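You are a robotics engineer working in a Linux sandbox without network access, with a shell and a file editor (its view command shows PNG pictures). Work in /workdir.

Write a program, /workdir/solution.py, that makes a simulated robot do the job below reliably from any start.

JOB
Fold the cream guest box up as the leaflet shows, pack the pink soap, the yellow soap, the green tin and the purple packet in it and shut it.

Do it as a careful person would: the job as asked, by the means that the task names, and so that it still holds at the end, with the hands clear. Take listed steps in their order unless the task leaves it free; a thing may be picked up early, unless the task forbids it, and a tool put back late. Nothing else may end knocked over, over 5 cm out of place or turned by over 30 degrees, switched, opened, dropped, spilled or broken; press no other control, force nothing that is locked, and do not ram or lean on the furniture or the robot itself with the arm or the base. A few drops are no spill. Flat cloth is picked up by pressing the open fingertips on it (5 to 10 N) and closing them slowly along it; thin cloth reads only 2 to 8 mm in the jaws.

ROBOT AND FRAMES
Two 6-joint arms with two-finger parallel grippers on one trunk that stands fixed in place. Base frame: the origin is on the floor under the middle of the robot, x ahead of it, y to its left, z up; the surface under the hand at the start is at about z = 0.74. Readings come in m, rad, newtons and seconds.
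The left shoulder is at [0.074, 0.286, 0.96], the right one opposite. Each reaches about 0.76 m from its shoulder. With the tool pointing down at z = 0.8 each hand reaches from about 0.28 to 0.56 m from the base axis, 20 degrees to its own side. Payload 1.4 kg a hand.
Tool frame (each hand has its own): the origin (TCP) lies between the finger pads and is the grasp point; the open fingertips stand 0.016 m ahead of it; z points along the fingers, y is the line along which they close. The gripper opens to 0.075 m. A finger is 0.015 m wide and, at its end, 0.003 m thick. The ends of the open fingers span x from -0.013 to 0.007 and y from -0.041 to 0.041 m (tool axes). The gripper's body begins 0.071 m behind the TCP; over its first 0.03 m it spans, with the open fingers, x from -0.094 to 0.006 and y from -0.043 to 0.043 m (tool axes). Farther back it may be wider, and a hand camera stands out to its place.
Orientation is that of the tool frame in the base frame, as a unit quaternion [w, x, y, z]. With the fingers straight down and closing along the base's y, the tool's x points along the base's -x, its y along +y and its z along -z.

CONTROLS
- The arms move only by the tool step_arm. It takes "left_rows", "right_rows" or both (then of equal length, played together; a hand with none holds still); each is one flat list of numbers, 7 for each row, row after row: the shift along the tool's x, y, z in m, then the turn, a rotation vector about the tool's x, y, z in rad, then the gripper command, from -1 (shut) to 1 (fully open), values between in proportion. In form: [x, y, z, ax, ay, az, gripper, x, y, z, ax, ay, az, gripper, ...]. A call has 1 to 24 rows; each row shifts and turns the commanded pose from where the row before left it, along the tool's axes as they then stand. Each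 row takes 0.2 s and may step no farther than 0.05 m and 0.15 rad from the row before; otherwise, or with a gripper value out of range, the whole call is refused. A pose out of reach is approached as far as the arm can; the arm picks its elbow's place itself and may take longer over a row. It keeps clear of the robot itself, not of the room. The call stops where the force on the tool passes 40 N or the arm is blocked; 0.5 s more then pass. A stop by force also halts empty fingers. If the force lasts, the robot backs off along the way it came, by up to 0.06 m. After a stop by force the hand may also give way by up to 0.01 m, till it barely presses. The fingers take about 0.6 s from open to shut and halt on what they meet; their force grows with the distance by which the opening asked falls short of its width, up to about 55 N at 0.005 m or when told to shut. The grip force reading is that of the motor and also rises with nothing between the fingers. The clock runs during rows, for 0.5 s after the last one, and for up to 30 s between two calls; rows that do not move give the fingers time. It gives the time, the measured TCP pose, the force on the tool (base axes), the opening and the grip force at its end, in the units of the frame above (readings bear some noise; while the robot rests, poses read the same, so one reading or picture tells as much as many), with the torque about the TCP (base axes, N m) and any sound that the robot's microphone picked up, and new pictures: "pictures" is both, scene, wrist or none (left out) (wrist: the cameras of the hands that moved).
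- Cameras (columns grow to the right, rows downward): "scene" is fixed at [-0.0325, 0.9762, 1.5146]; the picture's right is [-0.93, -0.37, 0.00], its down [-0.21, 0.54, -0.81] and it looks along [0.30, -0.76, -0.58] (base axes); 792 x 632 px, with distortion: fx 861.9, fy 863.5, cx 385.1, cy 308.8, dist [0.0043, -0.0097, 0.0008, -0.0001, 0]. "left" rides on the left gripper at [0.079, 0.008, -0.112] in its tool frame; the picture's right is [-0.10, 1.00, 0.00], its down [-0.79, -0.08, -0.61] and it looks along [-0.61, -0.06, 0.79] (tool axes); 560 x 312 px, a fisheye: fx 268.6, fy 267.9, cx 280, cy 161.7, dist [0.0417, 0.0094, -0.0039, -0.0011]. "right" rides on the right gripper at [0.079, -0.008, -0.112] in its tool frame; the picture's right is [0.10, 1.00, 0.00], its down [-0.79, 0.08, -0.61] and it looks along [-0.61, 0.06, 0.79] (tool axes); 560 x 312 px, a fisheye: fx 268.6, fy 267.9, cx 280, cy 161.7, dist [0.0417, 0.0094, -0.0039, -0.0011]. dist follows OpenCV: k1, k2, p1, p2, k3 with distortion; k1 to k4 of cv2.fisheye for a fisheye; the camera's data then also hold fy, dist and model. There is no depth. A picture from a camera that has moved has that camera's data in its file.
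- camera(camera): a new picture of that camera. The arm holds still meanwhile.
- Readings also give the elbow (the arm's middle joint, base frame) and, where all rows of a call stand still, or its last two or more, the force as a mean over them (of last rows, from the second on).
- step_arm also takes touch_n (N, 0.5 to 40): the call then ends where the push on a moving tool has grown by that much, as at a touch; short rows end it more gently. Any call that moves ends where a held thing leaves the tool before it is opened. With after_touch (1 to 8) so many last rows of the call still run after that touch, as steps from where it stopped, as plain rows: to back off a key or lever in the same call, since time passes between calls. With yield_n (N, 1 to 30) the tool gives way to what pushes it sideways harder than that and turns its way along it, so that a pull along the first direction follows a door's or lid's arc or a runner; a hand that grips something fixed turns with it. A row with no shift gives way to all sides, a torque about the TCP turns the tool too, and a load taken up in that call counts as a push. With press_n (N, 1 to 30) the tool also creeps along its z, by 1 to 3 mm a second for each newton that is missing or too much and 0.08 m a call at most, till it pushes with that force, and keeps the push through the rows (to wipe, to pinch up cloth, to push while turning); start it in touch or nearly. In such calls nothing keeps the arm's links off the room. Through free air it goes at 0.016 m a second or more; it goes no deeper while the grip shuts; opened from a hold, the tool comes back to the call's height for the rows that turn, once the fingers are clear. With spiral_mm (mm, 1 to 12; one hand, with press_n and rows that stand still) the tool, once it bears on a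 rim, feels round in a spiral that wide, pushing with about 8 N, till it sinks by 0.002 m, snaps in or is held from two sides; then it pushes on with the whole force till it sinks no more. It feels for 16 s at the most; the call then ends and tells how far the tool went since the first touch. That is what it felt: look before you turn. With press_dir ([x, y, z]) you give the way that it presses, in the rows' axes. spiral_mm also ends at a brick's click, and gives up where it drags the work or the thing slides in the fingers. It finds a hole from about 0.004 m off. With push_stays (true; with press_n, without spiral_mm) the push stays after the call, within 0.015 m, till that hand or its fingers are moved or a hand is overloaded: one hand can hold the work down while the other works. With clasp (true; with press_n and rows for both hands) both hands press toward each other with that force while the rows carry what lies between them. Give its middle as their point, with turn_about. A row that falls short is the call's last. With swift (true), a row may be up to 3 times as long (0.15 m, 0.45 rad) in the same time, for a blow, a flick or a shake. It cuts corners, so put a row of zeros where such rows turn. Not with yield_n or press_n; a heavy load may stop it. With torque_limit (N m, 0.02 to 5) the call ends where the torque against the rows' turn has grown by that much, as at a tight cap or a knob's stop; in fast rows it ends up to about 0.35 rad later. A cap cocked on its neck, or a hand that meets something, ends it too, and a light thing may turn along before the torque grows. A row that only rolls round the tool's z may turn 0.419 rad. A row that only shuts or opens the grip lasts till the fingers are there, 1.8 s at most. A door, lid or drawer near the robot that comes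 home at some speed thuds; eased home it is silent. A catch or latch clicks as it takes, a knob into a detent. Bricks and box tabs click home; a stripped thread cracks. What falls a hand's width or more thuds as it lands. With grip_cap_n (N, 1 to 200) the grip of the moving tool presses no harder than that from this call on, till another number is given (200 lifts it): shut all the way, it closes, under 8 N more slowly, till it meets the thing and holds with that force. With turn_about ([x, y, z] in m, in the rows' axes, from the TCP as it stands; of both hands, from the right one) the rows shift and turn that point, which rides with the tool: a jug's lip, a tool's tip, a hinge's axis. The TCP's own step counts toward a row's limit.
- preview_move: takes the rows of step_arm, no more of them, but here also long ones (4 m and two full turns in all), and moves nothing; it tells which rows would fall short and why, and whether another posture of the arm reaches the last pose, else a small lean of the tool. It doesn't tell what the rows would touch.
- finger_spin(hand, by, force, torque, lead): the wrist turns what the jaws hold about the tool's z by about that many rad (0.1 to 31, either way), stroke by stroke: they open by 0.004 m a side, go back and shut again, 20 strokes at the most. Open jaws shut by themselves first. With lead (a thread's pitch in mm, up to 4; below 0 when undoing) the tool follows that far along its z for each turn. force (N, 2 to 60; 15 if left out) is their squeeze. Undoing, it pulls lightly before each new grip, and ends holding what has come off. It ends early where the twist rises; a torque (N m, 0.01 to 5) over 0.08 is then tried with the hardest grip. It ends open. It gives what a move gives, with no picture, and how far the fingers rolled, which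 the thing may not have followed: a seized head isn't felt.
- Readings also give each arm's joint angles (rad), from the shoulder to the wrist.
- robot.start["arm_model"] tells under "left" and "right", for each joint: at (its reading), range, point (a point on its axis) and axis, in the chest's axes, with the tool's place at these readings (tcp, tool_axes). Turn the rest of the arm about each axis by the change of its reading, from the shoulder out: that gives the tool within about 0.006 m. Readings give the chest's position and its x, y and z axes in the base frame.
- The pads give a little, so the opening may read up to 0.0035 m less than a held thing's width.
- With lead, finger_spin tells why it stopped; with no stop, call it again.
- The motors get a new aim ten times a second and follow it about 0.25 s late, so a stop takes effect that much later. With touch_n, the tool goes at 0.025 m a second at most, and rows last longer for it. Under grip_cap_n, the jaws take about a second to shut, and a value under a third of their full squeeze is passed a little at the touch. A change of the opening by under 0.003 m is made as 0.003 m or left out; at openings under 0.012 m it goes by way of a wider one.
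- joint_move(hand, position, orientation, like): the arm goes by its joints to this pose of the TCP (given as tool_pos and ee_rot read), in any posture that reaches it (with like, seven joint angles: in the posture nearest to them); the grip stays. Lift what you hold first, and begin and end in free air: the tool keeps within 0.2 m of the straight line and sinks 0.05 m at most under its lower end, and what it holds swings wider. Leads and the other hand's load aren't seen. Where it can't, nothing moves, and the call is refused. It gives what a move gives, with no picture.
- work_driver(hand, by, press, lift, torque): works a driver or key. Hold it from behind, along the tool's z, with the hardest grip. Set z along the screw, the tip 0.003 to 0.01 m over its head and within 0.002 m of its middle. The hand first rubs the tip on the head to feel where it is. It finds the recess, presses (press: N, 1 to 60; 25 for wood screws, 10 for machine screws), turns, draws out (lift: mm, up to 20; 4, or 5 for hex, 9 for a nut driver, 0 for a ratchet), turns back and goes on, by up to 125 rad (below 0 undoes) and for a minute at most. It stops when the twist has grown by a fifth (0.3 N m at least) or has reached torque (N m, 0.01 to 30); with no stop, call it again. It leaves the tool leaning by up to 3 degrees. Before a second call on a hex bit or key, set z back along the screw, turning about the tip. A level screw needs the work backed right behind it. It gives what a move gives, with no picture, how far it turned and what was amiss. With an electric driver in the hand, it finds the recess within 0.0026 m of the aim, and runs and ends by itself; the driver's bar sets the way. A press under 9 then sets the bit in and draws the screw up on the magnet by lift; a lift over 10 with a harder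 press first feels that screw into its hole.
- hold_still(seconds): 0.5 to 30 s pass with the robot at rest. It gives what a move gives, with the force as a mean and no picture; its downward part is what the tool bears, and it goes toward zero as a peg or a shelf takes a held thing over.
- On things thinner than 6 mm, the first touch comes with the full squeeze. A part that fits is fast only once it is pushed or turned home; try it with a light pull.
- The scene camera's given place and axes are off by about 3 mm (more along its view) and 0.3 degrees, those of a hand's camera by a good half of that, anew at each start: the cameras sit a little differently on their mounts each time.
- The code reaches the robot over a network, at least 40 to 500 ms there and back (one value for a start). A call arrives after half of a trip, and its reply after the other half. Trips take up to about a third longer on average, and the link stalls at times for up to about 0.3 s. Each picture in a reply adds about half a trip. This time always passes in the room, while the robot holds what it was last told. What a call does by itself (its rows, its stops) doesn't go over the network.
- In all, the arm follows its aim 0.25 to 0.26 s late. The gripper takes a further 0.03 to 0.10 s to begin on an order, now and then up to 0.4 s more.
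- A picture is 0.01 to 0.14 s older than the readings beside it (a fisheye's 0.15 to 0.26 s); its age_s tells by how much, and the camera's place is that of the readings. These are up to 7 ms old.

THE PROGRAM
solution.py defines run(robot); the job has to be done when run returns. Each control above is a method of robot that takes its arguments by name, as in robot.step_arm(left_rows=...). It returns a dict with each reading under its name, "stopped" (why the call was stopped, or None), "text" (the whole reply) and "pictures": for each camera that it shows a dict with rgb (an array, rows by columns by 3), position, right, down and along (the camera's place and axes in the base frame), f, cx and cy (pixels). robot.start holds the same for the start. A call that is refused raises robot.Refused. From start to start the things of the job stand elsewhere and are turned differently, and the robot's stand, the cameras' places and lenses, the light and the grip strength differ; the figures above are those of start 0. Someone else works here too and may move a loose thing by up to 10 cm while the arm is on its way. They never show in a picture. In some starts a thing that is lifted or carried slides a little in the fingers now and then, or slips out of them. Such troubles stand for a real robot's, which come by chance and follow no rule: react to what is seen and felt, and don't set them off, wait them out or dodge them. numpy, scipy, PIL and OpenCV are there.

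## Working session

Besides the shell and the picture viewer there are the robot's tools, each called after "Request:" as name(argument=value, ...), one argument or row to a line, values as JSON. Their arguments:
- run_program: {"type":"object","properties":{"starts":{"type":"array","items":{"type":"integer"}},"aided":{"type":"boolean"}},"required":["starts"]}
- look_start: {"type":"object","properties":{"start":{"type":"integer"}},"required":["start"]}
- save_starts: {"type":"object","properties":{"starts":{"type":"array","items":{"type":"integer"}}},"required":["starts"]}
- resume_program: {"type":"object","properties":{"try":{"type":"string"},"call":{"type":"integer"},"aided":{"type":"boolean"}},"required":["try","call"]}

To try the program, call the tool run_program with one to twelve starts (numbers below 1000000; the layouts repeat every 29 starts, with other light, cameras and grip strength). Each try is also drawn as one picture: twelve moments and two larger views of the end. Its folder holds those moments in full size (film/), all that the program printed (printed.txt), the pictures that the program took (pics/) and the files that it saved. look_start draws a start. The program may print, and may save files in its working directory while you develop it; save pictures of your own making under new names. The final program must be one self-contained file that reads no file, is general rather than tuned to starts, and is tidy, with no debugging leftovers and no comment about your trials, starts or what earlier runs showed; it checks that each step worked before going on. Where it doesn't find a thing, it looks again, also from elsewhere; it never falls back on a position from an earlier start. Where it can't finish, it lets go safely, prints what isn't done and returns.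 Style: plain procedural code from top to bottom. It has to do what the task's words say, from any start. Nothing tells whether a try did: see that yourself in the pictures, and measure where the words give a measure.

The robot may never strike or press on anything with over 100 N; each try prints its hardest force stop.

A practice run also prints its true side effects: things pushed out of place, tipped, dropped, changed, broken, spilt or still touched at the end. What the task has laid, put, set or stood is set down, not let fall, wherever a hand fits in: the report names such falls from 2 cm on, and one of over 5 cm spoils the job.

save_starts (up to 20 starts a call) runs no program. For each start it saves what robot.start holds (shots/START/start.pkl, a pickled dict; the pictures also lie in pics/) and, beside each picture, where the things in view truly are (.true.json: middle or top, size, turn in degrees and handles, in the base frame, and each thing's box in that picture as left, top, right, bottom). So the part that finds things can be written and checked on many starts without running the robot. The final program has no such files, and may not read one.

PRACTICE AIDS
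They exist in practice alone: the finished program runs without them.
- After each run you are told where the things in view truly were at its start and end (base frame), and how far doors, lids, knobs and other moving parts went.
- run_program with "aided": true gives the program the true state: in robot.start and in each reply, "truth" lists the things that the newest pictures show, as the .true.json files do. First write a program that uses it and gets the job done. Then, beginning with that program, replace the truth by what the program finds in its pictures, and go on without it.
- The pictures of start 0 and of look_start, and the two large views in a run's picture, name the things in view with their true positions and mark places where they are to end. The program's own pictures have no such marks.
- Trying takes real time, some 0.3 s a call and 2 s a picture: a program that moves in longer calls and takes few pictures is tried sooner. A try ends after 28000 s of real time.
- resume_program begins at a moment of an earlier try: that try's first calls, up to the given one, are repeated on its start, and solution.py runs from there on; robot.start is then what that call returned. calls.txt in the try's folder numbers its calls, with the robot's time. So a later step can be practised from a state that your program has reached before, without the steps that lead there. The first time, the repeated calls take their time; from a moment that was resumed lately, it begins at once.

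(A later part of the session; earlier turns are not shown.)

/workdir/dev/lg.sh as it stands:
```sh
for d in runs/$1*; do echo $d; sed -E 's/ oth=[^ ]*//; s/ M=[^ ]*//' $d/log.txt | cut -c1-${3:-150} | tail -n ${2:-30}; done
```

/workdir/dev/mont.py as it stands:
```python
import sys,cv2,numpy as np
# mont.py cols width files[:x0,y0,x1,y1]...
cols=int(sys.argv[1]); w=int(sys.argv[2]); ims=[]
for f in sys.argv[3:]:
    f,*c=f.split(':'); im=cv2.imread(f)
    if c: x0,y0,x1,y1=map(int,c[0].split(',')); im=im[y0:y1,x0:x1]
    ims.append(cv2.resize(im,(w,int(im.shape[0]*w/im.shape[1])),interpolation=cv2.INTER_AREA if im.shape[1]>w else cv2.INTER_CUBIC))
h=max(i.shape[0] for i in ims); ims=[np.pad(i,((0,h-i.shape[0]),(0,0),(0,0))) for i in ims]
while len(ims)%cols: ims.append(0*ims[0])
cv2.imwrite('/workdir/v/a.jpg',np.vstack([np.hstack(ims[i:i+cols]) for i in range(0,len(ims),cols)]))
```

```bash
cd /workdir; cat dev/prim.py; cat dev/e8.py; cat dev/mk.sh
```

```text
T2=1.35
def flapfns(h,o,out,yaw):
    u=np.r_[cs(out),0]; S['side'][h]=-np.sign(att(yaw)[:,1]@u)
    return lambda d,z=2.7:np.r_[o,z]-d*u
def up(h,z=60):
    p=aim(h)[0]; go(**{h:[([p[0],p[1],max(z,p[2])],N,N,[0,0,0])]})
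def most(h,p,yaw,out,sg,top):
    q=ik(S['true'][h],S['c']+S['B']@p/1e3,S['B']@att(yaw),Q0+[0,0,0,0,0,np.radians(yaw)*.7])[0]; best=0
    for l in range(0,top+1,2):
        R=S['B']@att(yaw,sg*l,out); q,m=ik(S['true'][h],S['c']+S['B']@p/1e3-R@ref(h,30),R,q)
        if m<.1 or shelf(balls(S['true'][h],q,30))<.012: break
        best=l
    return best
def pinch(h,name,o,out,yaw,L,press=26,d=4.5):
    frame(); P=flapfns(h,o,out,yaw); G=lambda w,**k:go(**{h:w},**k); g=L+d; lean=most(h,P(d),yaw,out,-1,34)
    R=lambda g,l=0:att(yaw,np.degrees(2.3/g)-l,out); B=np.r_[-1.2*cs(out),0]
    travel(h,P(d+5,62),R(g+10),g+10); G([(P(d+5,11),)],speed=25)
    G([(P(d+5),),(N,N,N,[0,0,-4]),(N,),(P(d+2),R(g+4),g+4),(P(d),R(g),g,B+[0,0,-4]),(N,),(N,),(N,N,N,B+[0,0,-press]),(N,)],speed=4); f0=S['r'][h+'_gripper_force']
    ok=G([(N,N,g-4),(N,),(N,)])
    if ok and G([(N,R(g,lean+3),N,B+[0,0,-24])],turn=4):
        det(f'lift {lean}',h); G([(N,R(g,lean-17))])
    G([(N,N,g+8),(N,),(N,N,N,[0,0,0]),(P(d,30),)])
def turn_up(h,name,o,out,yaw,L,a0):
    frame(); P=flapfns(h,o,out,yaw); S['side'][h]*=-1; G=lambda w,**k:go(**{h:w},**k); l0=most(h,P(-L-14,25),yaw,out,1,36); l1=most(h,P(15,25),yaw,out,-1,20); t=np.tan(np.radians(l0))
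    e=L*cs(a0)+T2*cs(a0-90)+[0,T2]; Q=lambda c,z:P(-(e[0]+(z-e[1])*t+c),z); r=L-(e[1]-2)/cs(l0)[0]
    travel(h,Q(7,e[1]+18),att(yaw,l0,out),36 if l0<20 else 26); G([(Q(7,10),)]); G([(Q(7,5),),(Q(-2,2),),(N,)],speed=5)
    W=lambda a,g=0,f=0:(P(-r*cs(a)[0],T2+r*cs(a)[1]),att(yaw,90-a,out),g,[0,0,-f]); k=L-r; w=[]
    for g in (15,8,0):
        a=max(a0,np.degrees(np.arctan2(k,g))-l0); x=L*cs(a)-k*cs(90-l0); w.append((P(-x[0],T2+x[1]),N,g))
    G(w+[(N,)]*3); det('grip',h)
    if S['r'][h+'_gripper_width']<.0005 and ang(name)<40: G([(N,N,30)]); return
    G([W(a,0,a/150) for a in np.linspace(90-l0,90+l1,9)[1:]]+[(N,)])
    G([W(a) for a in (90+l1*.6,90+l1*.3,90)]+[(P(-27,r),N,36),(N,),(P(-27,58),)])
def pin(h,p,R,f=20):
    frame(); S['side'][h]=0; go(**{h:[([*p,70],R,0),([*p,12],)]}); go(**{h:[([*p,2.7],),(N,N,N,[0,0,-3]),(N,N,N,[0,0,-f])]},speed=5); show('pin',h)
def unpin(h):
    p=aim(h)[0]; go(**{h:[(N,N,N,[0,0,0]),([p[0],p[1],70],)]})
def bend(sg,pose,then=None,y=0,h='left',top=145,press=14):
    frame(); S['side'][h]=0; G=lambda w,**k:go(**{h:w},**k); r=27; out=90-90*sg; yaw=-90; e=39*cs(ang('left side' if sg<0 else 'right side'))[0]
    W=lambda a,g=0,f=1:([sg*(86.5+r*cs(a)[0]),y,T2+r*cs(a)[1]],att(-90,90-a,out),g,[0,0,-f])
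    travel(h,[sg*(86.5+e/2+3),y,62],att(-90),e+30); G([(N,),([sg*(86.5+e/2+3),y,r-3],),W(90,8,0),(N,),W(90,0,0),(N,),(N,),(N,)],speed=12); det('hold',h)
    def slide(x,y_,yaw):
        p,R=aim(h); c0,B0=S['c'],S['B']; y0=np.degrees(np.arctan2(B0[1,0],B0[0,0])); t=B0.T@(np.array([x,y_,.74])-c0)*1e3
        G([(t*s+rz((yaw-y0)*s)@p+[0,0,7*(s<1)],rz((yaw-y0)*s)@R,N,[0,0,0]) for s in (0,.25,.5,.75,.999,.999,1,1)],speed=20); S['c']=np.array([x,y_,.74]); S['B']=rz(yaw); fake(x,y_,yaw)
    if pose: slide(*pose)
    if then: then()
    frame(); r=min(32,tip(h)[0][2]-T2); P=flapfns(h,[sg*86.5,y],out,yaw); S['side'][h]*=-1; l1=most(h,P(15,25),yaw,out,-1,26)
    u=np.r_[cs(out),0]; l2=most(h,P(25,15),yaw,out,1,16)
    def V(a,l,g,f,dip):
        x=r*cs(a)+T2*cs(a-90); return (P(-x[0],T2+x[1]),att(yaw,l,out),g,-f*(u*cs(dip)[0]+[0,0,cs(dip)[1]]))
    G([V(a,90-a,0,3,a-60) for a in np.linspace(90,90+l1,4)]+[(N,)]); det(f'rolled {r:.0f} {l1} {l2}',h)
    G([V(90+l1,-l1,0,5,l1+8),V(122,-l1*.7,10,5.5,42),V(130,-l1*.2,18,6,50),V(135,l2,24,7,58),(N,)]); det('open',h)
    G([V(140,l2,24,10,70),V(top,l2,24,press,72),(N,)]); det(f'over {V(top,0,0,0,0)[0]}',h); S['robot'].hold_still(seconds=14)
    G([V(135,l2,24,5,66),V(115,0,24,2,50),V(92,0,24,0,30),(P(-12,r),),(P(-12,60),)]); show('set')
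def margin(h,poses,gap=10):
    best=-9
    for j6 in (-1.2,1.2):
        q=Q0+[0,0,0,0,0,j6]; worst=9
        for p,R in poses:
            R=S['B']@R; q,m=ik(S['true'][h],S['c']+S['B']@p/1e3-R@ref(h,gap),R,q); worst=min(worst,m)
        best=max(best,worst)
    return best
def travel(h,p,R,gap):
    if h in S.get('lost',()): S['lost'].remove(h); sync(h)
    Rw=S['B']@R; q0=S['q'][h]
    q1=max((ik(S['true'][h],S['c']+S['B']@np.array(p)/1e3-Rw@ref(h,gap),Rw,Q0+[0,0,0,0,0,j]) for j in (-1.2,1.2)),key=lambda x:x[1])[0]; p0=aim(h)[0]
    go(**{h:[(p0*(1-s)+np.array(p)*s,tobox(h,q0*(1-s)+q1*s,gap)[1] if s<1 else R,gap) for s in (.25,.5,.75,1)]})
def twist(h,H,e0,e1,z,r,depth,top,gap,shift,a0=0,k=0.03,clear=14):
    frame(); S['side'][h]=0; G=lambda w,**k:go(**{h:w},**k); H,e0,e1,z=[np.array(v,float) for v in (H,e0,e1,z)]
    def W(a,sg,d=depth,o=0,m=0):
        e=e0*cs(a)[0]+e1*cs(a)[1]; n=e1*cs(a)[0]-e0*cs(a)[1]
        return (H+r*e+d*z-o*n,np.c_[sg*e,np.cross(z,sg*e),z],N,n*m/r*1e3)
    ms={sg:margin(h,[W(a,sg)[:2] for a in np.linspace(a0,top,7)]) for sg in (-1,1)}; sg=max(ms,key=ms.get)
    travel(h,*W(a0,sg,-clear-15,shift)[:2],gap); G([W(a0,sg,-clear,shift),(N,)]+[W(a0,sg,depth,shift),(N,),W(a0,sg)[:2]+(8,),(N,),(N,N,0),(N,),(N,),(N,)],speed=12)
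    G([W(a,sg) for a in np.linspace(a0,top,11)[1:]]+[(N,)]); det('top',h); S['robot'].hold_still(seconds=10)
    G([W(a,sg) for a in np.linspace(top,top-62,5)[1:]]+[(N,N,18),(N,),(N,),W(top-62,sg,-clear-15)])
def ear(sx,sy,top=146):
    lean=38*cs(ang('left side' if sx<0 else 'right side'))[0]
    twist('left',[86.5*sx,63*sy,38.85],[0,sy,0],[-sx,0,0],[0,0,-1],38 if sy<0 else 34,19,top,lean+26,lean/2+3,a0=8)

def sync(*hs):
    if type(S['robot']).__name__=='Fake': return
    for h in hs:
        r=S['r']; p=list(r[h+'_tool_pos']); q=list(r[h+'_ee_rot'])
        S['r']=S['robot'].joint_move(hand=h,position=p,orientation=q,like=list(r[h+'_joint angles'])); note(S['r'])
        S['cmd'][h]=(np.array(p),quat(q)); S['q'][h]=read_q(h)+S['off'][h]
def fr(lean,pitch=10): return rx(lean)@ry(-pitch)@DOWN
def chain(f,w,i,r,o=0):
    p=np.array([66.5,T2])+39.1*cs(f)+6.8*cs(f+w)+r*cs(f+w+i)+o*cs(f+w+i-90); return np.array([0,-p[0],p[1]])
def front_up(h='right'):
    frame(); out=-90; yaw=0; L=45.4; a0=ang('wall top')+ang('inner wall'); P=flapfns(h,[0,-105.6],out,yaw); S['side'][h]*=-1; G=lambda w,**k:go(**{h:w},**k); l0=40; t=np.tan(np.radians(l0))
    e=L*cs(a0)+T2*cs(a0-90)+[0,T2]; Q=lambda c,z:P(-(e[0]+(z-e[1])*t+c),z); r=L-(e[1]-2)/cs(l0)[0]
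    travel(h,Q(7,70),fr(l0),26); G([(Q(7,10),)]); G([(Q(7,5),),(Q(-2,2),),(N,)],speed=5); det(f'under {r:.0f}',h); k=L-r; w=[]
    for g in (15,8,0):
        a=max(a0,np.degrees(np.arctan2(k,g))-l0); x=L*cs(a)-k*cs(90-l0); w.append((P(-x[0],T2+x[1]),N,g))
    G(w+[(N,)]*3); det('grip',h)
    def W(f,t,m=0): return (chain(f,(t-f)*.5,(t-f)*.5,r-6.8),fr(90-t,10),N,m*np.r_[0,cs(f)[::-1]])
    S['shut'][h]=True; V=lambda t:W(0,t)[:3]+([0,0,-20],); U=lambda t:(chain(0,t-14,14,r-6.8),fr(90-t,10),N,[0,1,0]); G([U(55),U(74),(N,)]); det('wt',h); G([V(74),V(102),(N,),(N,)] if S["key"]==.41 else [U(100),(N,)]); det('rolled',h)
    G([W(0,98),W(15,96,6),W(30,94,6),W(50,92,5),W(70,90,4),W(84,88,4),(N,)]); det('up',h)
    G([W(65,90,2),W(42,90,0)]); S['shut'][h]=False; G([(N,N,20),(N,),(N,),(chain(42,24,24,55),)]); show('let go')
def front_in(h='right'):
    frame(); flapfns(h,[0,0],-90,0); G=lambda w,**k:go(**{h:w},**k); f0=ang('front wall'); w0=ang('wall top'); i0=ang('inner wall'); r=32; X=np.array([-10,0,0])
    def W(f,w,i,lean,gap,mf,mi,o=T2):
        p=chain(f,w,i,r,o); a=p-[0,-66.5,T2]; b=p-chain(f,w,0,0)
        F=np.linalg.solve([[a[2],-a[1]],[b[2],-b[1]]],[mf,mi]) if mf else mi/r*cs(f+w+i)[::-1]
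        return (p+X,fr(lean,20),gap,np.r_[0,F])
    G([(X+chain(f0,w0,i0,55,12),fr(32,20),40),W(f0,w0,i0,32,40,0,0,12)])
    G([W(f0,w0,i0,32,42,0,0),W(65,w0+6,i0+6,32,42,0,35),W(80,w0+12,i0+12,32,42,0,80),W(83,55,45,30,44,150,180),(N,)],speed=10); det('c',h); zc=44; f=7
    for i in range(14):
        z=tip(h)[0][2]
        if z<21: break
        zt=z-5; c=np.sqrt(max(0,r*r-(43-zt)**2)); zc-=7
        G([(X+[0,-61+c,zc],fr(np.clip((zt-22)*1.3,0,30),20),c+12,[0,-2-(43-zt)/12,-f])]); det('dn',h)
    G([(X+[0,-57,tip(h)[0][2]-3],fr(0,20),11,[0,0,-5]),(N,),(N,N,3),(N,),(N,)],speed=5); det('shut',h)
    G([(N,N,N,[0,0,-1]),(N,N,16),(N,),(N,)]); show('open'); S['side'][h]=0; G([(N,N,30,[0,0,0]),(N,)]); show('wide'); G([(X+[0,-63,70],)]); show('clear'); look('scene')
def stand(*A):
    for i in range(4):
        a=ang(A[1])
        if a>35: return
        if a<13: pinch(*A); up(A[0],30)
        else: turn_up(*A,a)
    raise RuntimeError('stand')

def over(h,name,o,out,yaw,L,top=160):
    frame(); P=flapfns(h,o,out,yaw); sd=-S['side'][h]; S['side'][h]=0; G=lambda w,**k:go(**{h:w},**k); r=L-14; e=L*cs(ang(name))[0]
    travel(h,P(-e/2-3,62),att(yaw),e+30); G([(N,),(P(-e/2-3,r-3),),(P(0,r),N,8),(N,),(N,N,0),(N,),(N,),(N,)],speed=12); det('hold',h)
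    r=min(L-8,tip(h)[0][2]-T2); S['side'][h]=sd; l1=most(h,P(15,20),yaw,out,-1,36); u=np.r_[cs(out),0]
    def V(a,l,g,f,dip):
        x=r*cs(a)+T2*cs(a-90); return (P(-x[0],T2+x[1]),att(yaw,l,out),g,-f*(u*cs(dip)[0]+[0,0,cs(dip)[1]]))
    G([V(a,90-a,0,3,a-50) for a in np.linspace(90,90+l1,4)]+[(N,)]); det(f'rolled {r:.0f} {l1}',h)
    G([V(90+l1,-l1,0,6,l1),V(135,-l1*.7,9,7,47),V(145,-l1*.3,15,7,57),V(top,0,22,6,72),(N,)]); det(f'over {V(top,0,0,0,0)[0]}',h); S['robot'].hold_still(seconds=10)
    G([V(135,0,22,3,50),V(115,0,22,1,30),V(95,0,22,0,30),(P(-10,r),),(P(-10,60),)]); show('set')

def lidp(b,t,r,o=0,x=0): return np.r_[x,np.array([66.5,T2])+39.1*cs(b)+r*cs(t)+o*cs(t+90)]
def lift_lid(h='left'):
    frame(); S['side'][h]=0; G=lambda w,**k:go(**{h:w},**k); e=30*cs(ang('right lid wing'))[0]; R=att(-90,6,-90)
    travel(h,[82.1+e/2,172,62],R,28); G([(N,),([82.1+e/2,178,12],),([82.1,178,13],N,8),(N,),(N,N,0),(N,),(N,),(N,)],speed=12); det('hold',h)
    W=lambda b,f:(lidp(b,b+f*4,72.4,12,82.1),att(-90,6+b*.2,-90),N,np.r_[0,f*cs(b+90)])
    G([W(b,2) for b in (15,30,45,55)]+[(N,)],cap=15); det('up',h); G([W(42,.8),W(28,0),(N,N,20),(N,),(N,),(lidp(28,28,72,60,82),)],cap=200); show('rest')
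def push_lid(top,h='left'):
    frame(); S['side'][h]=0; G=lambda w,**k:go(**{h:w},**k); b0=ang('back wall'); l0=ang('lid'); R=att(90,10,90); E=lambda b,l:lidp(b,b+l,124.5,x=30)
    travel(h,E(b0,l0)+[0,30,60],R,0); G([(E(b0,l0)+[0,25,-22],),(N,)])
    G([(E(b0+(90-b0)*s,l0+8*s)+[0,2,-25],N,N,[0,-1.2*min(1,2*s),0]) for s in np.linspace(0,1,6)]+[(N,)],speed=15); det('90',h)
    for t in range(int(l0)+105,top+1,10): lid_to(t)
def lid_to(t,f=2,h='left'):
    go(speed=10,**{h:[(lidp(90,t,98,-T2,30)+[0,4,0],N,N,np.r_[0,f*cs(t+90)]),(N,)]}); det(f't{t}',h)
def push2(top,h='left',x=0):
    frame(); flapfns(h,[0,0],90,0); G=lambda w,**k:go(**{h:w},**k); b0=ang('back wall'); l0=ang('lid'); R=att(0,24,90); E=lambda b,l:lidp(b,b+l,124.5,x=x)
    travel(h,E(b0,l0)+[0,40,40],R,74); G([(E(b0,l0)+[0,30,-52],),(N,)])
    G([(E(b0+(90-b0)*s,l0+4*s)+[0,0,-55],N,N,[0,-1*min(1,2*s),0]) for s in np.linspace(0,.7,5)]+[(N,)],speed=15); det('90',h)
    G([(lidp(90,t,66,-T2,x)+[0,2,0],N,N,np.r_[0,2.6*cs(t+90)]) for t in np.linspace(108,top,4)]+[(N,)],speed=10); det('top',h)
def tuck(x=0):
    frame(); Lp=lambda t,F:(lidp(90,t,64,-T2,x)+[0,1,0],att(0,27-(t-156)*.6,90),74,np.r_[0,2.6*cs(t+90)]+[0,-F,-F*.2])
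    go(left=[Lp(156,0),(N,)],speed=8); det('low'); S['side']['right']=0; a0=ang('lid flap'); R=fr(17,8); t0=ang('lid')+ang('back wall')
    def Rp(t,a,F,o=0): return (lidp(90,t,123.1,x=x)+np.r_[0,22*cs(t+a)+(T2+o)*cs(t+a-90)]+[0,-2,-.6],R,0,[0,F,0])
    travel('right',Rp(t0,a0,0,35)[0],R,0); go(right=[Rp(t0,a0,0,8),(N,)]); go(right=[Rp(t0,a0,0),(N,)],speed=4); det('near','right')
    for s in (.3,.6,1): go(left=[Lp(156,3*s),(N,)],right=[Rp(t0+1,a0+(110-a0)*s,6*s),(N,)],speed=5); det('push','right')
    for t in (163,168,172): go(left=[Lp(t,3),(N,)],right=[Rp(t,270-t,6),(N,)],speed=5); det('dn','right'); det('   l')
    w=Lp(175,0); go(left=[(*w[:3],w[3]+[0,0,-2]),(N,)],right=[(aim('right')[0]+[0,0,4],N,N,[0,0,0]),([x,-90,60],)]); det('free')
    for f in (3,7,12): w=Lp(182,0); go(left=[(*w[:3],w[3]+[0,0,-f]),(N,)],speed=5); det('press')
    go(left=[(N,N,N,[0,0,0]),(aim('left')[0]+[0,5,70],)]); show('off')
KEY=0.377; FROM='054_start0'; AT=613.2
def main(robot):
    tuck()
    go(left=[([30,100,150],att(0))]); look('scene'); robot.hold_still(seconds=20); look('scene'); show('end')
cd /workdir; cat dev/lib.py dev/prim.py dev/$1.py > solution.py; timeout 100 python3 dev/dry.py ${2:-0} | tail -${3:-12}
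```

Request:
resume_program(
  try="054_start0",
  call=209,
  aided=true,
)

```text
start 0: the program ran to its end; ended at 664 s after 19 calls; force stops 0; side effects: none; picture: runs/055_start0/film.png
truly, at the start (base frame, m): cream guest box middle [0.377, 0.099, 0.741], turned -10.0 degrees; pink soap middle [0.31, -0.202, 0.756], turned -114.0 degrees; cream guest box inside top [0.377, 0.101, 0.743], turned -10.0 degrees; yellow soap middle [0.277, -0.279, 0.756], turned -114.0 degrees; green tin middle [0.38, -0.232, 0.755], turned -114.0 degrees; purple packet middle [0.346, -0.309, 0.756], turned -114.0 degrees; cream guest box left front ear middle [0.257, 0.032, 0.741], turned to -0.0 degrees (shut 90.0, open 0.0); cream guest box left side middle [0.272, 0.118, 0.741], turned to 0.0 degrees (shut 90.0, open 0.0); cream guest box front wall middle [0.362, 0.014, 0.741], turned to -0.0 degrees (shut 90.0, open 0.0); cream guest box wall top middle [0.358, -0.008, 0.741], turned to -0.0 degrees (shut 90.0, open 0.0); cream guest box inner wall middle [0.354, -0.03, 0.741], turned to 0.0 degrees (shut 90.0, open 0.0); cherry wood tray middle [0.328, -0.256, 0.746], turned -114.0 degrees; cream guest box left back ear middle [0.287, 0.202, 0.741], turned to 0.0 degrees (shut 90.0, open 0.0); cream guest box back wall middle [0.392, 0.184, 0.741], turned to -0.0 degrees (shut 90.0, open 0.0); cream guest box right front ear middle [0.466, -0.005, 0.741], turned to -0.0 degrees (shut 90.0, open 0.0); cream guest box right side middle [0.481, 0.081, 0.741], turned to 0.0 degrees (shut 90.0, open 0.0)
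truly, at the end (base frame, m): cream guest box middle [0.368, 0.15, 0.741], turned -2.0 degrees; cream guest box inside top [0.368, 0.152, 0.743], turned -2.0 degrees; green tin middle [0.38, -0.232, 0.755], turned -114.0 degrees; cream guest box wall top middle [0.365, 0.087, 0.781], turned to 82.6 degrees (shut 90.0, open 0.0); cream guest box front wall middle [0.365, 0.083, 0.761], turned to 89.3 degrees (shut 90.0, open 0.0); cream guest box inner wall middle [0.366, 0.09, 0.762], turned to 96.2 degrees (shut 90.0, open 0.0); cream guest box lid flap middle [0.366, 0.095, 0.759], turned to 83.3 degrees (shut 90.0, open 0.0); cream guest box right front ear middle [0.428, 0.084, 0.761], turned to 89.5 degrees (shut 90.0, open 0.0); cream guest box left front ear middle [0.303, 0.089, 0.761], turned to 89.5 degrees (shut 90.0, open 0.0); cream guest box lid middle [0.368, 0.157, 0.777], turned to 96.1 degrees (shut 90.0, open 0.0); cream guest box right lid wing middle [0.45, 0.152, 0.763], turned to 90.6 degrees (shut 90.0, open 0.0); cream guest box right side middle [0.455, 0.147, 0.761], turned to 89.7 degrees (shut 90.0, open 0.0); cream guest box left lid wing middle [0.287, 0.159, 0.763], turned to 90.5 degrees (shut 90.0, open 0.0); cream guest box left side middle [0.282, 0.154, 0.761], turned to 89.7 degrees (shut 90.0, open 0.0); cream guest box back wall middle [0.371, 0.218, 0.761], turned to 87.0 degrees (shut 90.0, open 0.0); cream guest box right back ear middle [0.435, 0.211, 0.761], turned to 89.5 degrees (shut 90.0, open 0.0)
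truly, parts that move: cream guest box left front ear turns from 90 (shut) to 0 (open) degrees: -0 at the start, -0 to 89.5 on the way, 89.5 at the end; cream guest box left side turns from 90 (shut) to 0 (open) degrees: 0 at the start, 0 to 89.7 on the way, 89.7 at the end; cream guest box front wall turns from 90 (shut) to 0 (open) degrees: -0 at the start, -0 to 89.4 on the way, 89.3 at the end; cream guest box wall top turns from 90 (shut) to 0 (open) degrees: -0 at the start, -0 to 82.8 on the way, 82.6 at the end; cream guest box inner wall turns from 90 (shut) to 0 (open) degrees: 0 at the start, 0 to 97.1 on the way, 96.2 at the end; cream guest box left back ear turns from 90 (shut) to 0 (open) degrees: 0 at the start, 0 to 90.1 on the way, 89.4 at the end; cream guest box back wall turns from 90 (shut) to 0 (open) degrees: -0 at the start, -0 to 90.7 on the way, 87 at the end; cream guest box right front ear turns from 90 (shut) to 0 (open) degrees: -0 at the start, -0 to 89.5 on the way, 89.5 at the end
```

```bash
cd /workdir; sh dev/lg.sh 055 40 200
```

```text
runs/055_start0
614 low ref=-1.8,5.1,67.1 g=74.0/0 F=0,-0,2 box=-1,-1 LID=67
622 near ref=-0.7,-69.1,77.5 g=0.0/38 F=-1,-1,-0 box=-1,-1 
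623 push ref=-0.1,-62.6,74.0 g=0.0/38 F=-1,-2,1 box=-1,3 LID=69 fl=60
625 push ref=-0.2,-54.5,70.2 g=0.0/37 F=4,1,1 box=-0,6 BW=88 LID=73 fl=70
626 push ref=-1.2,-47.4,66.6 g=0.0/38 F=0,-6,1 box=-0,6 BW=84 LID=77 fl=91
628 dn ref=-1.8,-48.0,57.2 g=0.0/38 F=0,-5,0 box=-1,7 LID=81
628    l ref=-2.8,8.0,58.0 g=73.8/0 F=1,4,3 box=-1,7 
630 dn ref=-2.4,-48.7,47.2 g=0.0/39 F=-0,-3,-0 box=-1,8 LID=85
630    l ref=-2.7,6.1,52.8 g=74.0/0 F=-0,3,3 box=-1,8 
632 dn ref=-2.5,-48.5,40.5 g=0.0/38 F=-1,-5,1 box=-1,8 BW=86 LID=88
632    l ref=-2.8,5.6,49.0 g=74.0/0 F=-1,3,3 box=-1,8 
634 free ref=-1.9,-1.8,47.4 g=74.0/0 F=-1,-1,4 box=-4,-10 fl=89
635 press ref=-2.7,-0.6,39.4 g=74.1/1 F=-1,-0,5 box=-4,-7 LID=95 fl=84
637 press ref=-2.4,-0.1,38.2 g=74.1/1 F=-1,-2,9 box=-4,-7 
638 press ref=-2.3,0.3,38.5 g=74.3/2 F=0,-1,15 box=-4,-7 
640 off box [-4 -7  1] -2.0 0 RS=90
642 end box [-4 -7  1] -2.0 0 LS=90
```

View /workdir/runs/055_start0/film.png

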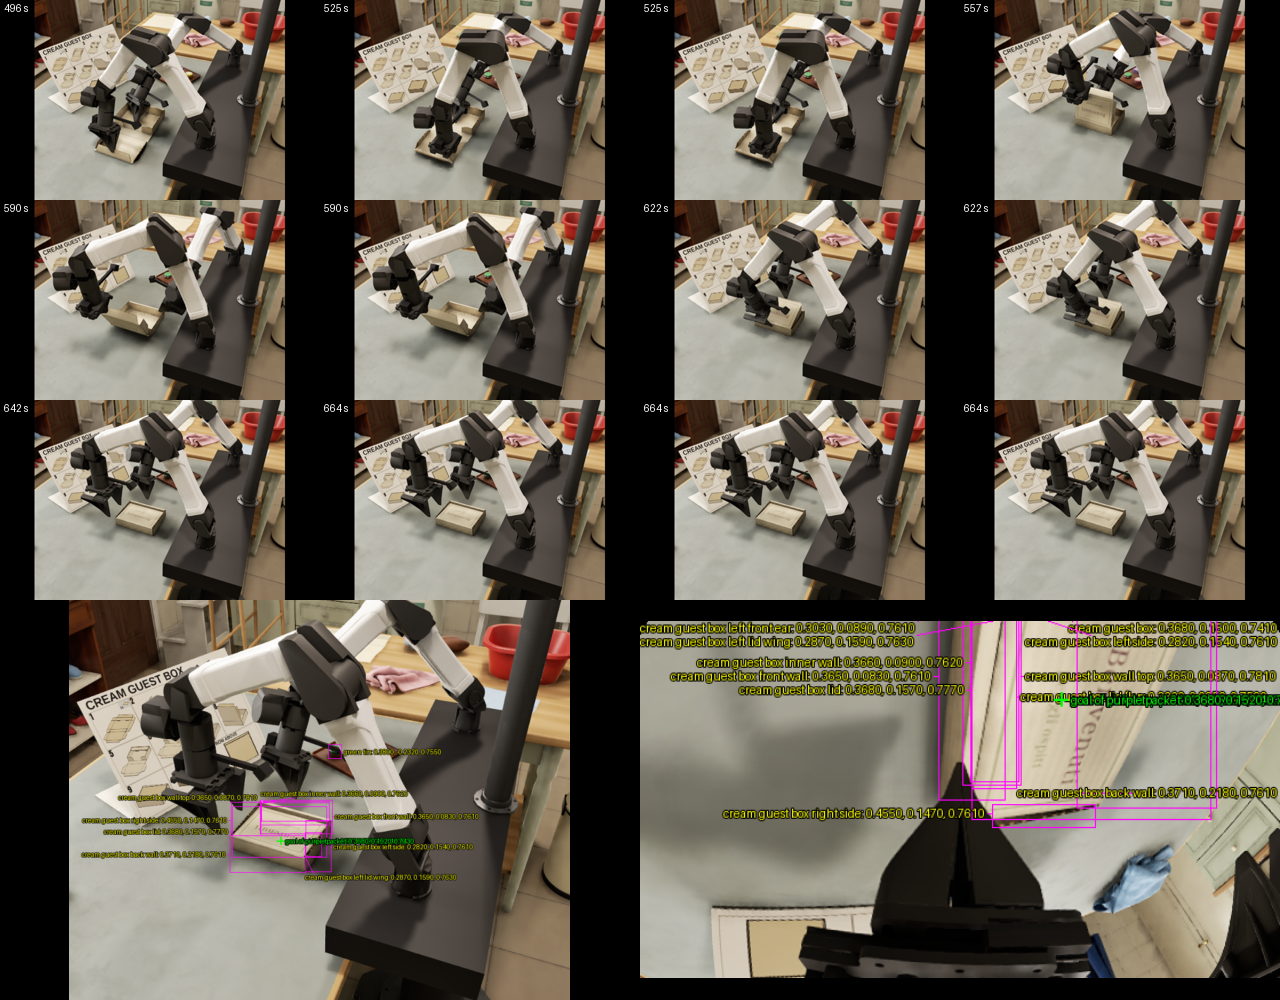

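```bash
cd /workdir; cat dev/fitcal.py; echo ------; cat dev/ana2.py; echo -----; cat dev/vis0.py; echo ----; cat dev/e7.py; ls dev; for r in 049 050 051 052 053 054; do ls runs/${r}_start0/pics/*.png | xargs -n1 basename | tr '\n' ' '; echo; done; du -sh runs; df -h . | tail -1
```

```text
import sys; sys.path.insert(0,'/workdir/dev')
from vis0 import *
exec(open('/workdir/dev/base.py').read()); exec(open('/workdir/dev/kin.py').read())
from scipy.ndimage import map_coordinates
HALF=[(0,-151),(30.5,-151),(32,-154),(64,-154),(65.5,-151),(81,-151),(84.5,-112.4),(84.5,-107),(88,-107),(89.5,-107),(89.5,-115),(114,-115),(124,-96),(124,-64.5),(126,-64.5),(126,64.5),(124,64.5),(124,90),(114.5,109),(89.5,109),(83.3,109),(83.3,112),(94,116),(102,124),(113.3,144),(113.3,210.5),(83.3,222),(83.3,229.5),(76.5,229.5),(66.5,259),(0,259)]
POLY=np.array(HALF+[(-x,y) for x,y in HALF[-2:0:-1]])/1e3
def samples(POLY,step=0.004):
    P=[];N=[];I=[]
    for i in range(len(POLY)):
        a,b=POLY[i],POLY[(i+1)%len(POLY)]; L=np.linalg.norm(b-a)
        if L<0.009: continue
        t=(b-a)/L
        for s in np.linspace(0.003,L-0.003,max(2,int(L/step))):
            P.append(a+t*s);N.append([t[1],-t[0]]);I.append(i)
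    return np.array(P),np.array(N),np.array(I)
PS,NS,IS=samples(POLY)
def moved(cam,x):
    R=rv(x[3:]); c=dict(cam); c['position']=cam['position']+x[:3]
    for k in ('right','down','along'): c[k]=R@cam[k]
    return c
def fit(cam,c,yaw,dbg=None):
    Rb=rz(yaw); P=np.c_[PS,0*PS[:,0]]@Rb.T+[c[0],c[1],0.7427]; N=np.c_[NS,0*PS[:,0]]@Rb.T
    g=cv2.GaussianBlur(cam['rgb'][...,:2].astype(np.float32).mean(2),(0,0),0.6)
    dark=cv2.dilate(cv2.morphologyEx((g<55).astype(np.uint8),cv2.MORPH_OPEN,np.ones((5,5))),np.ones((9,9)))
    gb=cv2.GaussianBlur(g,(0,0),1.5)
    def px(c_):
        u=project(c_,P); n=project(c_,P+N*0.001)-u; t=project(c_,P+np.cross([0,0,1],N)*0.001)-u
        m=np.c_[t[:,1],-t[:,0]]; m/=np.linalg.norm(m,axis=1)[:,None]; sc=(m*n).sum(1); m*=np.sign(sc)[:,None]; return u,m,abs(sc)
    at=lambda im,u:map_coordinates(im,[u[...,1],u[...,0]],order=1,mode='nearest')
    best=(-1,0)
    for a in np.radians(np.arange(-6,7,2)):
        c1=moved(cam,np.r_[0,0,0,cam['along']*a]); u,m,_=px(c1); u=u[::3];m=m[::3]
        d=np.stack(np.meshgrid(np.arange(-36,37,2),np.arange(-36,37,2)),-1).reshape(-1,1,2)
        sc=(np.clip(at(gb,u+d-3*m)-at(gb,u+d+3*m),-10,20)*(at(dark,u+d)==0)).sum(1); i=sc.argmax()
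        if sc[i]>best[0]: best=(sc[i],moved(c1,np.r_[0,0,0,(-c1['down']*d[i,0,0]+c1['right']*d[i,0,1])/cam['f']]))
    c1=best[1]
    for rad in (10,8,6,4,3,3,3,2.5,2.5,2.5):
        u,m,scale=px(c1); s=np.arange(-rad-1,rad+1.01,0.25)
        pr=at(g,u[:,None]+s[None,:,None]*m[:,None]); gr=pr[:,:-6]-pr[:,6:]; gr=cv2.GaussianBlur(gr,(9,1),1.5); k=gr.argmax(1); kk=np.clip(k,1,gr.shape[1]-2); ii=np.arange(len(k)); a_,b_,c_=gr[ii,kk-1],gr[ii,kk],gr[ii,kk+1]; off=s[3:-3][k]+0.25*np.clip(0.5*(a_-c_)/(a_-2*b_+c_-1e-9),-.5,.5)
        ok=(gr.max(1)>6)&(k>0)&(k<gr.shape[1]-1)&(at(dark,u)==0)&(u[:,0]>4)&(u[:,0]<555)&(u[:,1]>4)&(u[:,1]<307)
        J=np.stack([((project(moved(c1,e*1e-5),P)-u)*m).sum(1)/1e-5 for e in np.eye(6)],1); x=np.zeros(6)
        for _ in range(8):
            r=off-J@x; w=ok/(1+(r/(rad*0.2))**2); H=J.T@(J*w[:,None]); x=np.linalg.solve(H+np.diag([1e4]*3+[100]*3),J.T@(w*off))
        c1=moved(c1,x)
    if dbg is not None:
        im=cv2.resize(cam['rgb'][...,::-1],None,fx=2,fy=2)
        for p in project(cam,P): cv2.circle(im,tuple((p*2+.5).astype(int)),1,(255,0,0),-1)
        for p,o in zip(project(c1,P),w): cv2.circle(im,tuple((p*2+.5).astype(int)),1,(0,255,0) if o>.3 else (0,0,255),-1)
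        dbg.append(im)
    facing=((c1['position']-P)*N).sum(1)>0
    return c1,(w>0.3).sum(),np.median(abs(r[ok])),H,(r/scale,w>0.1,facing)
if __name__=='__main__':
    out=[];dbg=[];RES=[]
    for s in (0,6,26,7):
        st,data=pickle.load(open(f'runs/004_start{s}/cal.pkl','rb')); arms=load_arms(st)
        b=[t for t in st['truth'] if t['name']=='cream guest box'][0]
        for i,(h,cmd,r) in enumerate(data):
            cam=r['pictures'][h]; c1,n,res,H,rr=fit(cam,b['centre'],b['yaw'],dbg if i==3 else None); RES.append(rr)
            A=np.array([cam[k] for k in ('right','down','along')]).T;B=np.array([c1[k] for k in ('right','down','along')]).T
            D=B@np.linalg.inv(A); p=np.array(r[h+'_tool_pos']);R=quat(r[h+'_ee_rot']); pt=c1['position']+D@(p-cam['position'])
            q=np.array(r[h+'_joint angles'])[JN]; pf,Rf,_,_=fk(arms[h],q); qt,_=ik(arms[h],pt,D@R,q)
            if 0: print(s,h,n,round(res,2),'dp',np.round((pt-p)*1e3,1),'dr',np.round(np.degrees(Rot.from_matrix(D).as_rotvec()),1),'fk',np.round(np.linalg.norm(pf-p)*1e3,1),'dq',np.round(np.degrees(qt-q),1))
            out.append(dict(s=s,h=h,n=n,res=res,p=p,R=R,pt=pt,Rt=D@R,q=q,cmd=cmd,arm=arms[h],H=H,cp=cam['position'],cpt=c1['position'],F=r[h+'_wrist_force'],T=r[h+'_ft_torque'],c=b['centre']))
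    pickle.dump(out,open('v/cal.pkl','wb'))
    cv2.imwrite('v/a.jpg',cv2.resize(np.vstack([np.hstack(dbg[:2]),np.hstack(dbg[2:])]),None,fx=.7,fy=.7))
    r=np.array([x[0] for x in RES]);w=np.array([x[1] for x in RES]);f=np.array([x[2] for x in RES])
    for i in np.unique(IS):
        if i<len(HALF)-1:
            m=(IS==i)|(IS==len(POLY)-1-i); print(HALF[i],HALF[i+1],[round(float(np.median(r[:,m][(w&ff)[:,m]])),2) for ff in (f,~f)])
------
import sys; sys.path.insert(0,'dev')
from ana import *
np.set_printoptions(precision=2)
D=[d for d in D if d['n']>110 and d['res']<0.3]
for d in D: d['f']=feats(d); d['qm']=ik(d['arm'],d['p'],d['R'],d['q'])[0]
G=np.array([0,.74,.74,5,5,0])/1e3; K=-np.array([1.5,.6,.5,.3,0,0])/1e3
def err(d,y):
    f=d['f']; p,R=fk(d['arm'],d['qm']+y[:6]+(G+y[18:24])*f['tau']+(K+y[24:30])*np.tanh(f['dq']/0.002)+y[30:36]*(d['qm']-Q0))[:2]; p=p+R@y[6:9]; R=R@rv(y[9:12]); o=d['arm']['pt'][0]; Rb=rv(y[15:18]); p=Rb@(p-o)+o+y[12:15]; R=Rb@R
    return np.r_[d['pt']-p,Rot.from_matrix(d['Rt']@R.T).as_rotvec()]
W=1/np.array([.001]*3+[.003]*3); z=1e-6
base=np.r_[[.05]*6,[.0015]*3,[.003]*3,[.02]*3,[.03,.03,z],[z]*18]
def mod(i,v): b=base.copy(); b[i]=v; return b
for name,pr in (('base',base),('Tt',mod(slice(6,9),.02)),('Tr',mod(slice(9,12),.05)),('G',mod(slice(18,24),[z,.001,.001,.01,.01,z])),('K',mod(slice(24,30),.002)),('Q',mod(slice(30,36),.02))):
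  out=[]
  for s in (0,6,26,7):
    for h in ('left','right'):
        dd=[d for d in D if d['s']==s and d['h']==h]; y=np.zeros(36)
        for it in range(3):
            e=np.array([err(d,y) for d in dd]); A=np.stack([(e-np.array([err(d,y+v*1e-6) for d in dd]))/1e-6 if p>z else 0*e for v,p in zip(np.eye(36),pr)],-1); t=e+A@y
            w=W*(1 if it==0 else 1/np.sqrt(1+((e*W)**2).mean(1)/2))[...,None] if it else W*np.ones((len(dd),1))
            def sol(m):
                a=(A*w[...,None])[m].reshape(-1,36); return np.linalg.solve(a.T@a+np.diag(1/pr**2),a.T@(t*w)[m].ravel())
            y=sol(np.ones(len(dd),bool))
        out+=[t[i]-A[i]@sol(np.arange(len(dd))!=i) for i in range(len(dd))]
        if name=='base': print(s,h,np.round(y[:17]*1e3,1).tolist())
        if name in('G','K'): print('   ',np.round(y[18:30]*1e3,1)[pr[18:30]>z].tolist(),end='')
  print(name,np.median(np.abs(out),0)*1.48*[1e3,1e3,1e3,57.3,57.3,57.3])
-----
import numpy as np, cv2, json, pickle
def project(cam, P):
    P=np.asarray(P,float)
    R=np.array([cam['right'],cam['down'],cam['along']]); q=(P-np.array(cam['position']))@R.T
    d=cam['dist']
    if cam['model']=='fisheye':
        r=np.hypot(q[...,0],q[...,1])+1e-12; th=np.arctan2(r,q[...,2]); t2=th*th
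        s=th*(1+t2*(d[0]+t2*(d[1]+t2*(d[2]+t2*d[3]))))/r
        x,y=q[...,0]*s,q[...,1]*s
    else:
        a,b=q[...,0]/q[...,2],q[...,1]/q[...,2]; r2=a*a+b*b; k=1+r2*(d[0]+r2*(d[1]+r2*d[4]))
        x=a*k+2*d[2]*a*b+d[3]*(r2+2*a*a); y=b*k+d[2]*(r2+2*b*b)+2*d[3]*a*b
    return np.stack([cam['f']*x+cam['cx'],cam['fy']*y+cam['cy']],-1)
def truth(s):
    th={}
    for c in ('scene','left','right'):
        for t in json.load(open(f'/workdir/shots/{s}/pics/000_{c}.true.json'))['things']: th[t['name']]=t
    return th
def start(s): return pickle.load(open(f'/workdir/shots/{s}/start.pkl','rb'))
----
def main(robot):
    A=('left','left side',[-86.5,0],180,-90,39.3); B=('left','right side',[86.5,0],0,-90,39.3)
    stand(*A); bend(-1,(.37,.145,0),lambda:pin('right',[70,-138],att(15,48,-85),16)); ear(-1,1,147); ear(-1,-1,147); unpin('right')
    stand(*B); bend(1,(.37,.145,0),lambda:pin('right',[-28,-138],att(-15,45,-105),16)); ear(1,-1,147); ear(1,1,147); unpin('right')
    travel('right',[0,-330,150],att(0),30)
    travel('left',[-15,-100,70],att(0),50)
    for i in range(3):
        if ang('wall top')<5: pinch('left','wall top',[-15,-105.6],-90,0,45.4); up('left',70); show('pinched')
    pin('left',[-20,15],att(0,25,90),22); front_up(); look('scene'); front_in()
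ana.py
ana2.py
ana3.py
ana4.py
base.py
chk.py
dry.py
e1.py
e2.py
e3.py
e4.py
e5.py
e6.py
e7.py
e8.py
fitcal.py
kin.py
lg.sh
lib.py
mk.sh
mont.py
prim.py
reach.py
srch.py
vis0.py
000_left.png 000_right.png 000_scene.png 121_scene.png 132_scene.png 
129_scene.png 
136_scene.png 144_scene.png 148_left.png 173_left.png 197_left.png 220_scene.png 
223_scene.png 225_left.png 234_left.png 254_scene.png 266_scene.png 267_left.png 279_scene.png 281_scene.png 
257_scene.png 269_scene.png 270_left.png 283_scene.png 285_scene.png 
217_left.png 240_scene.png 241_left.png 252_scene.png 253_left.png 258_scene.png 259_right.png 263_scene.png 264_right.png 274_scene.png 276_scene.png 
577M	runs
/dev/vda        252G  2.1G   80G   3% /
```

```bash
cd /workdir; python3 dev/mont.py 3 560 runs/051_start0/pics/148_left.png runs/051_start0/pics/173_left.png runs/051_start0/pics/197_left.png runs/052_start0/pics/267_left.png runs/054_start0/pics/253_left.png runs/054_start0/pics/259_right.png runs/049_start0/pics/121_scene.png:220,300,500,456 runs/051_start0/pics/220_scene.png:200,330,480,486 runs/054_start0/pics/252_scene.png:220,290,500,446
```

```text
(no output)
```

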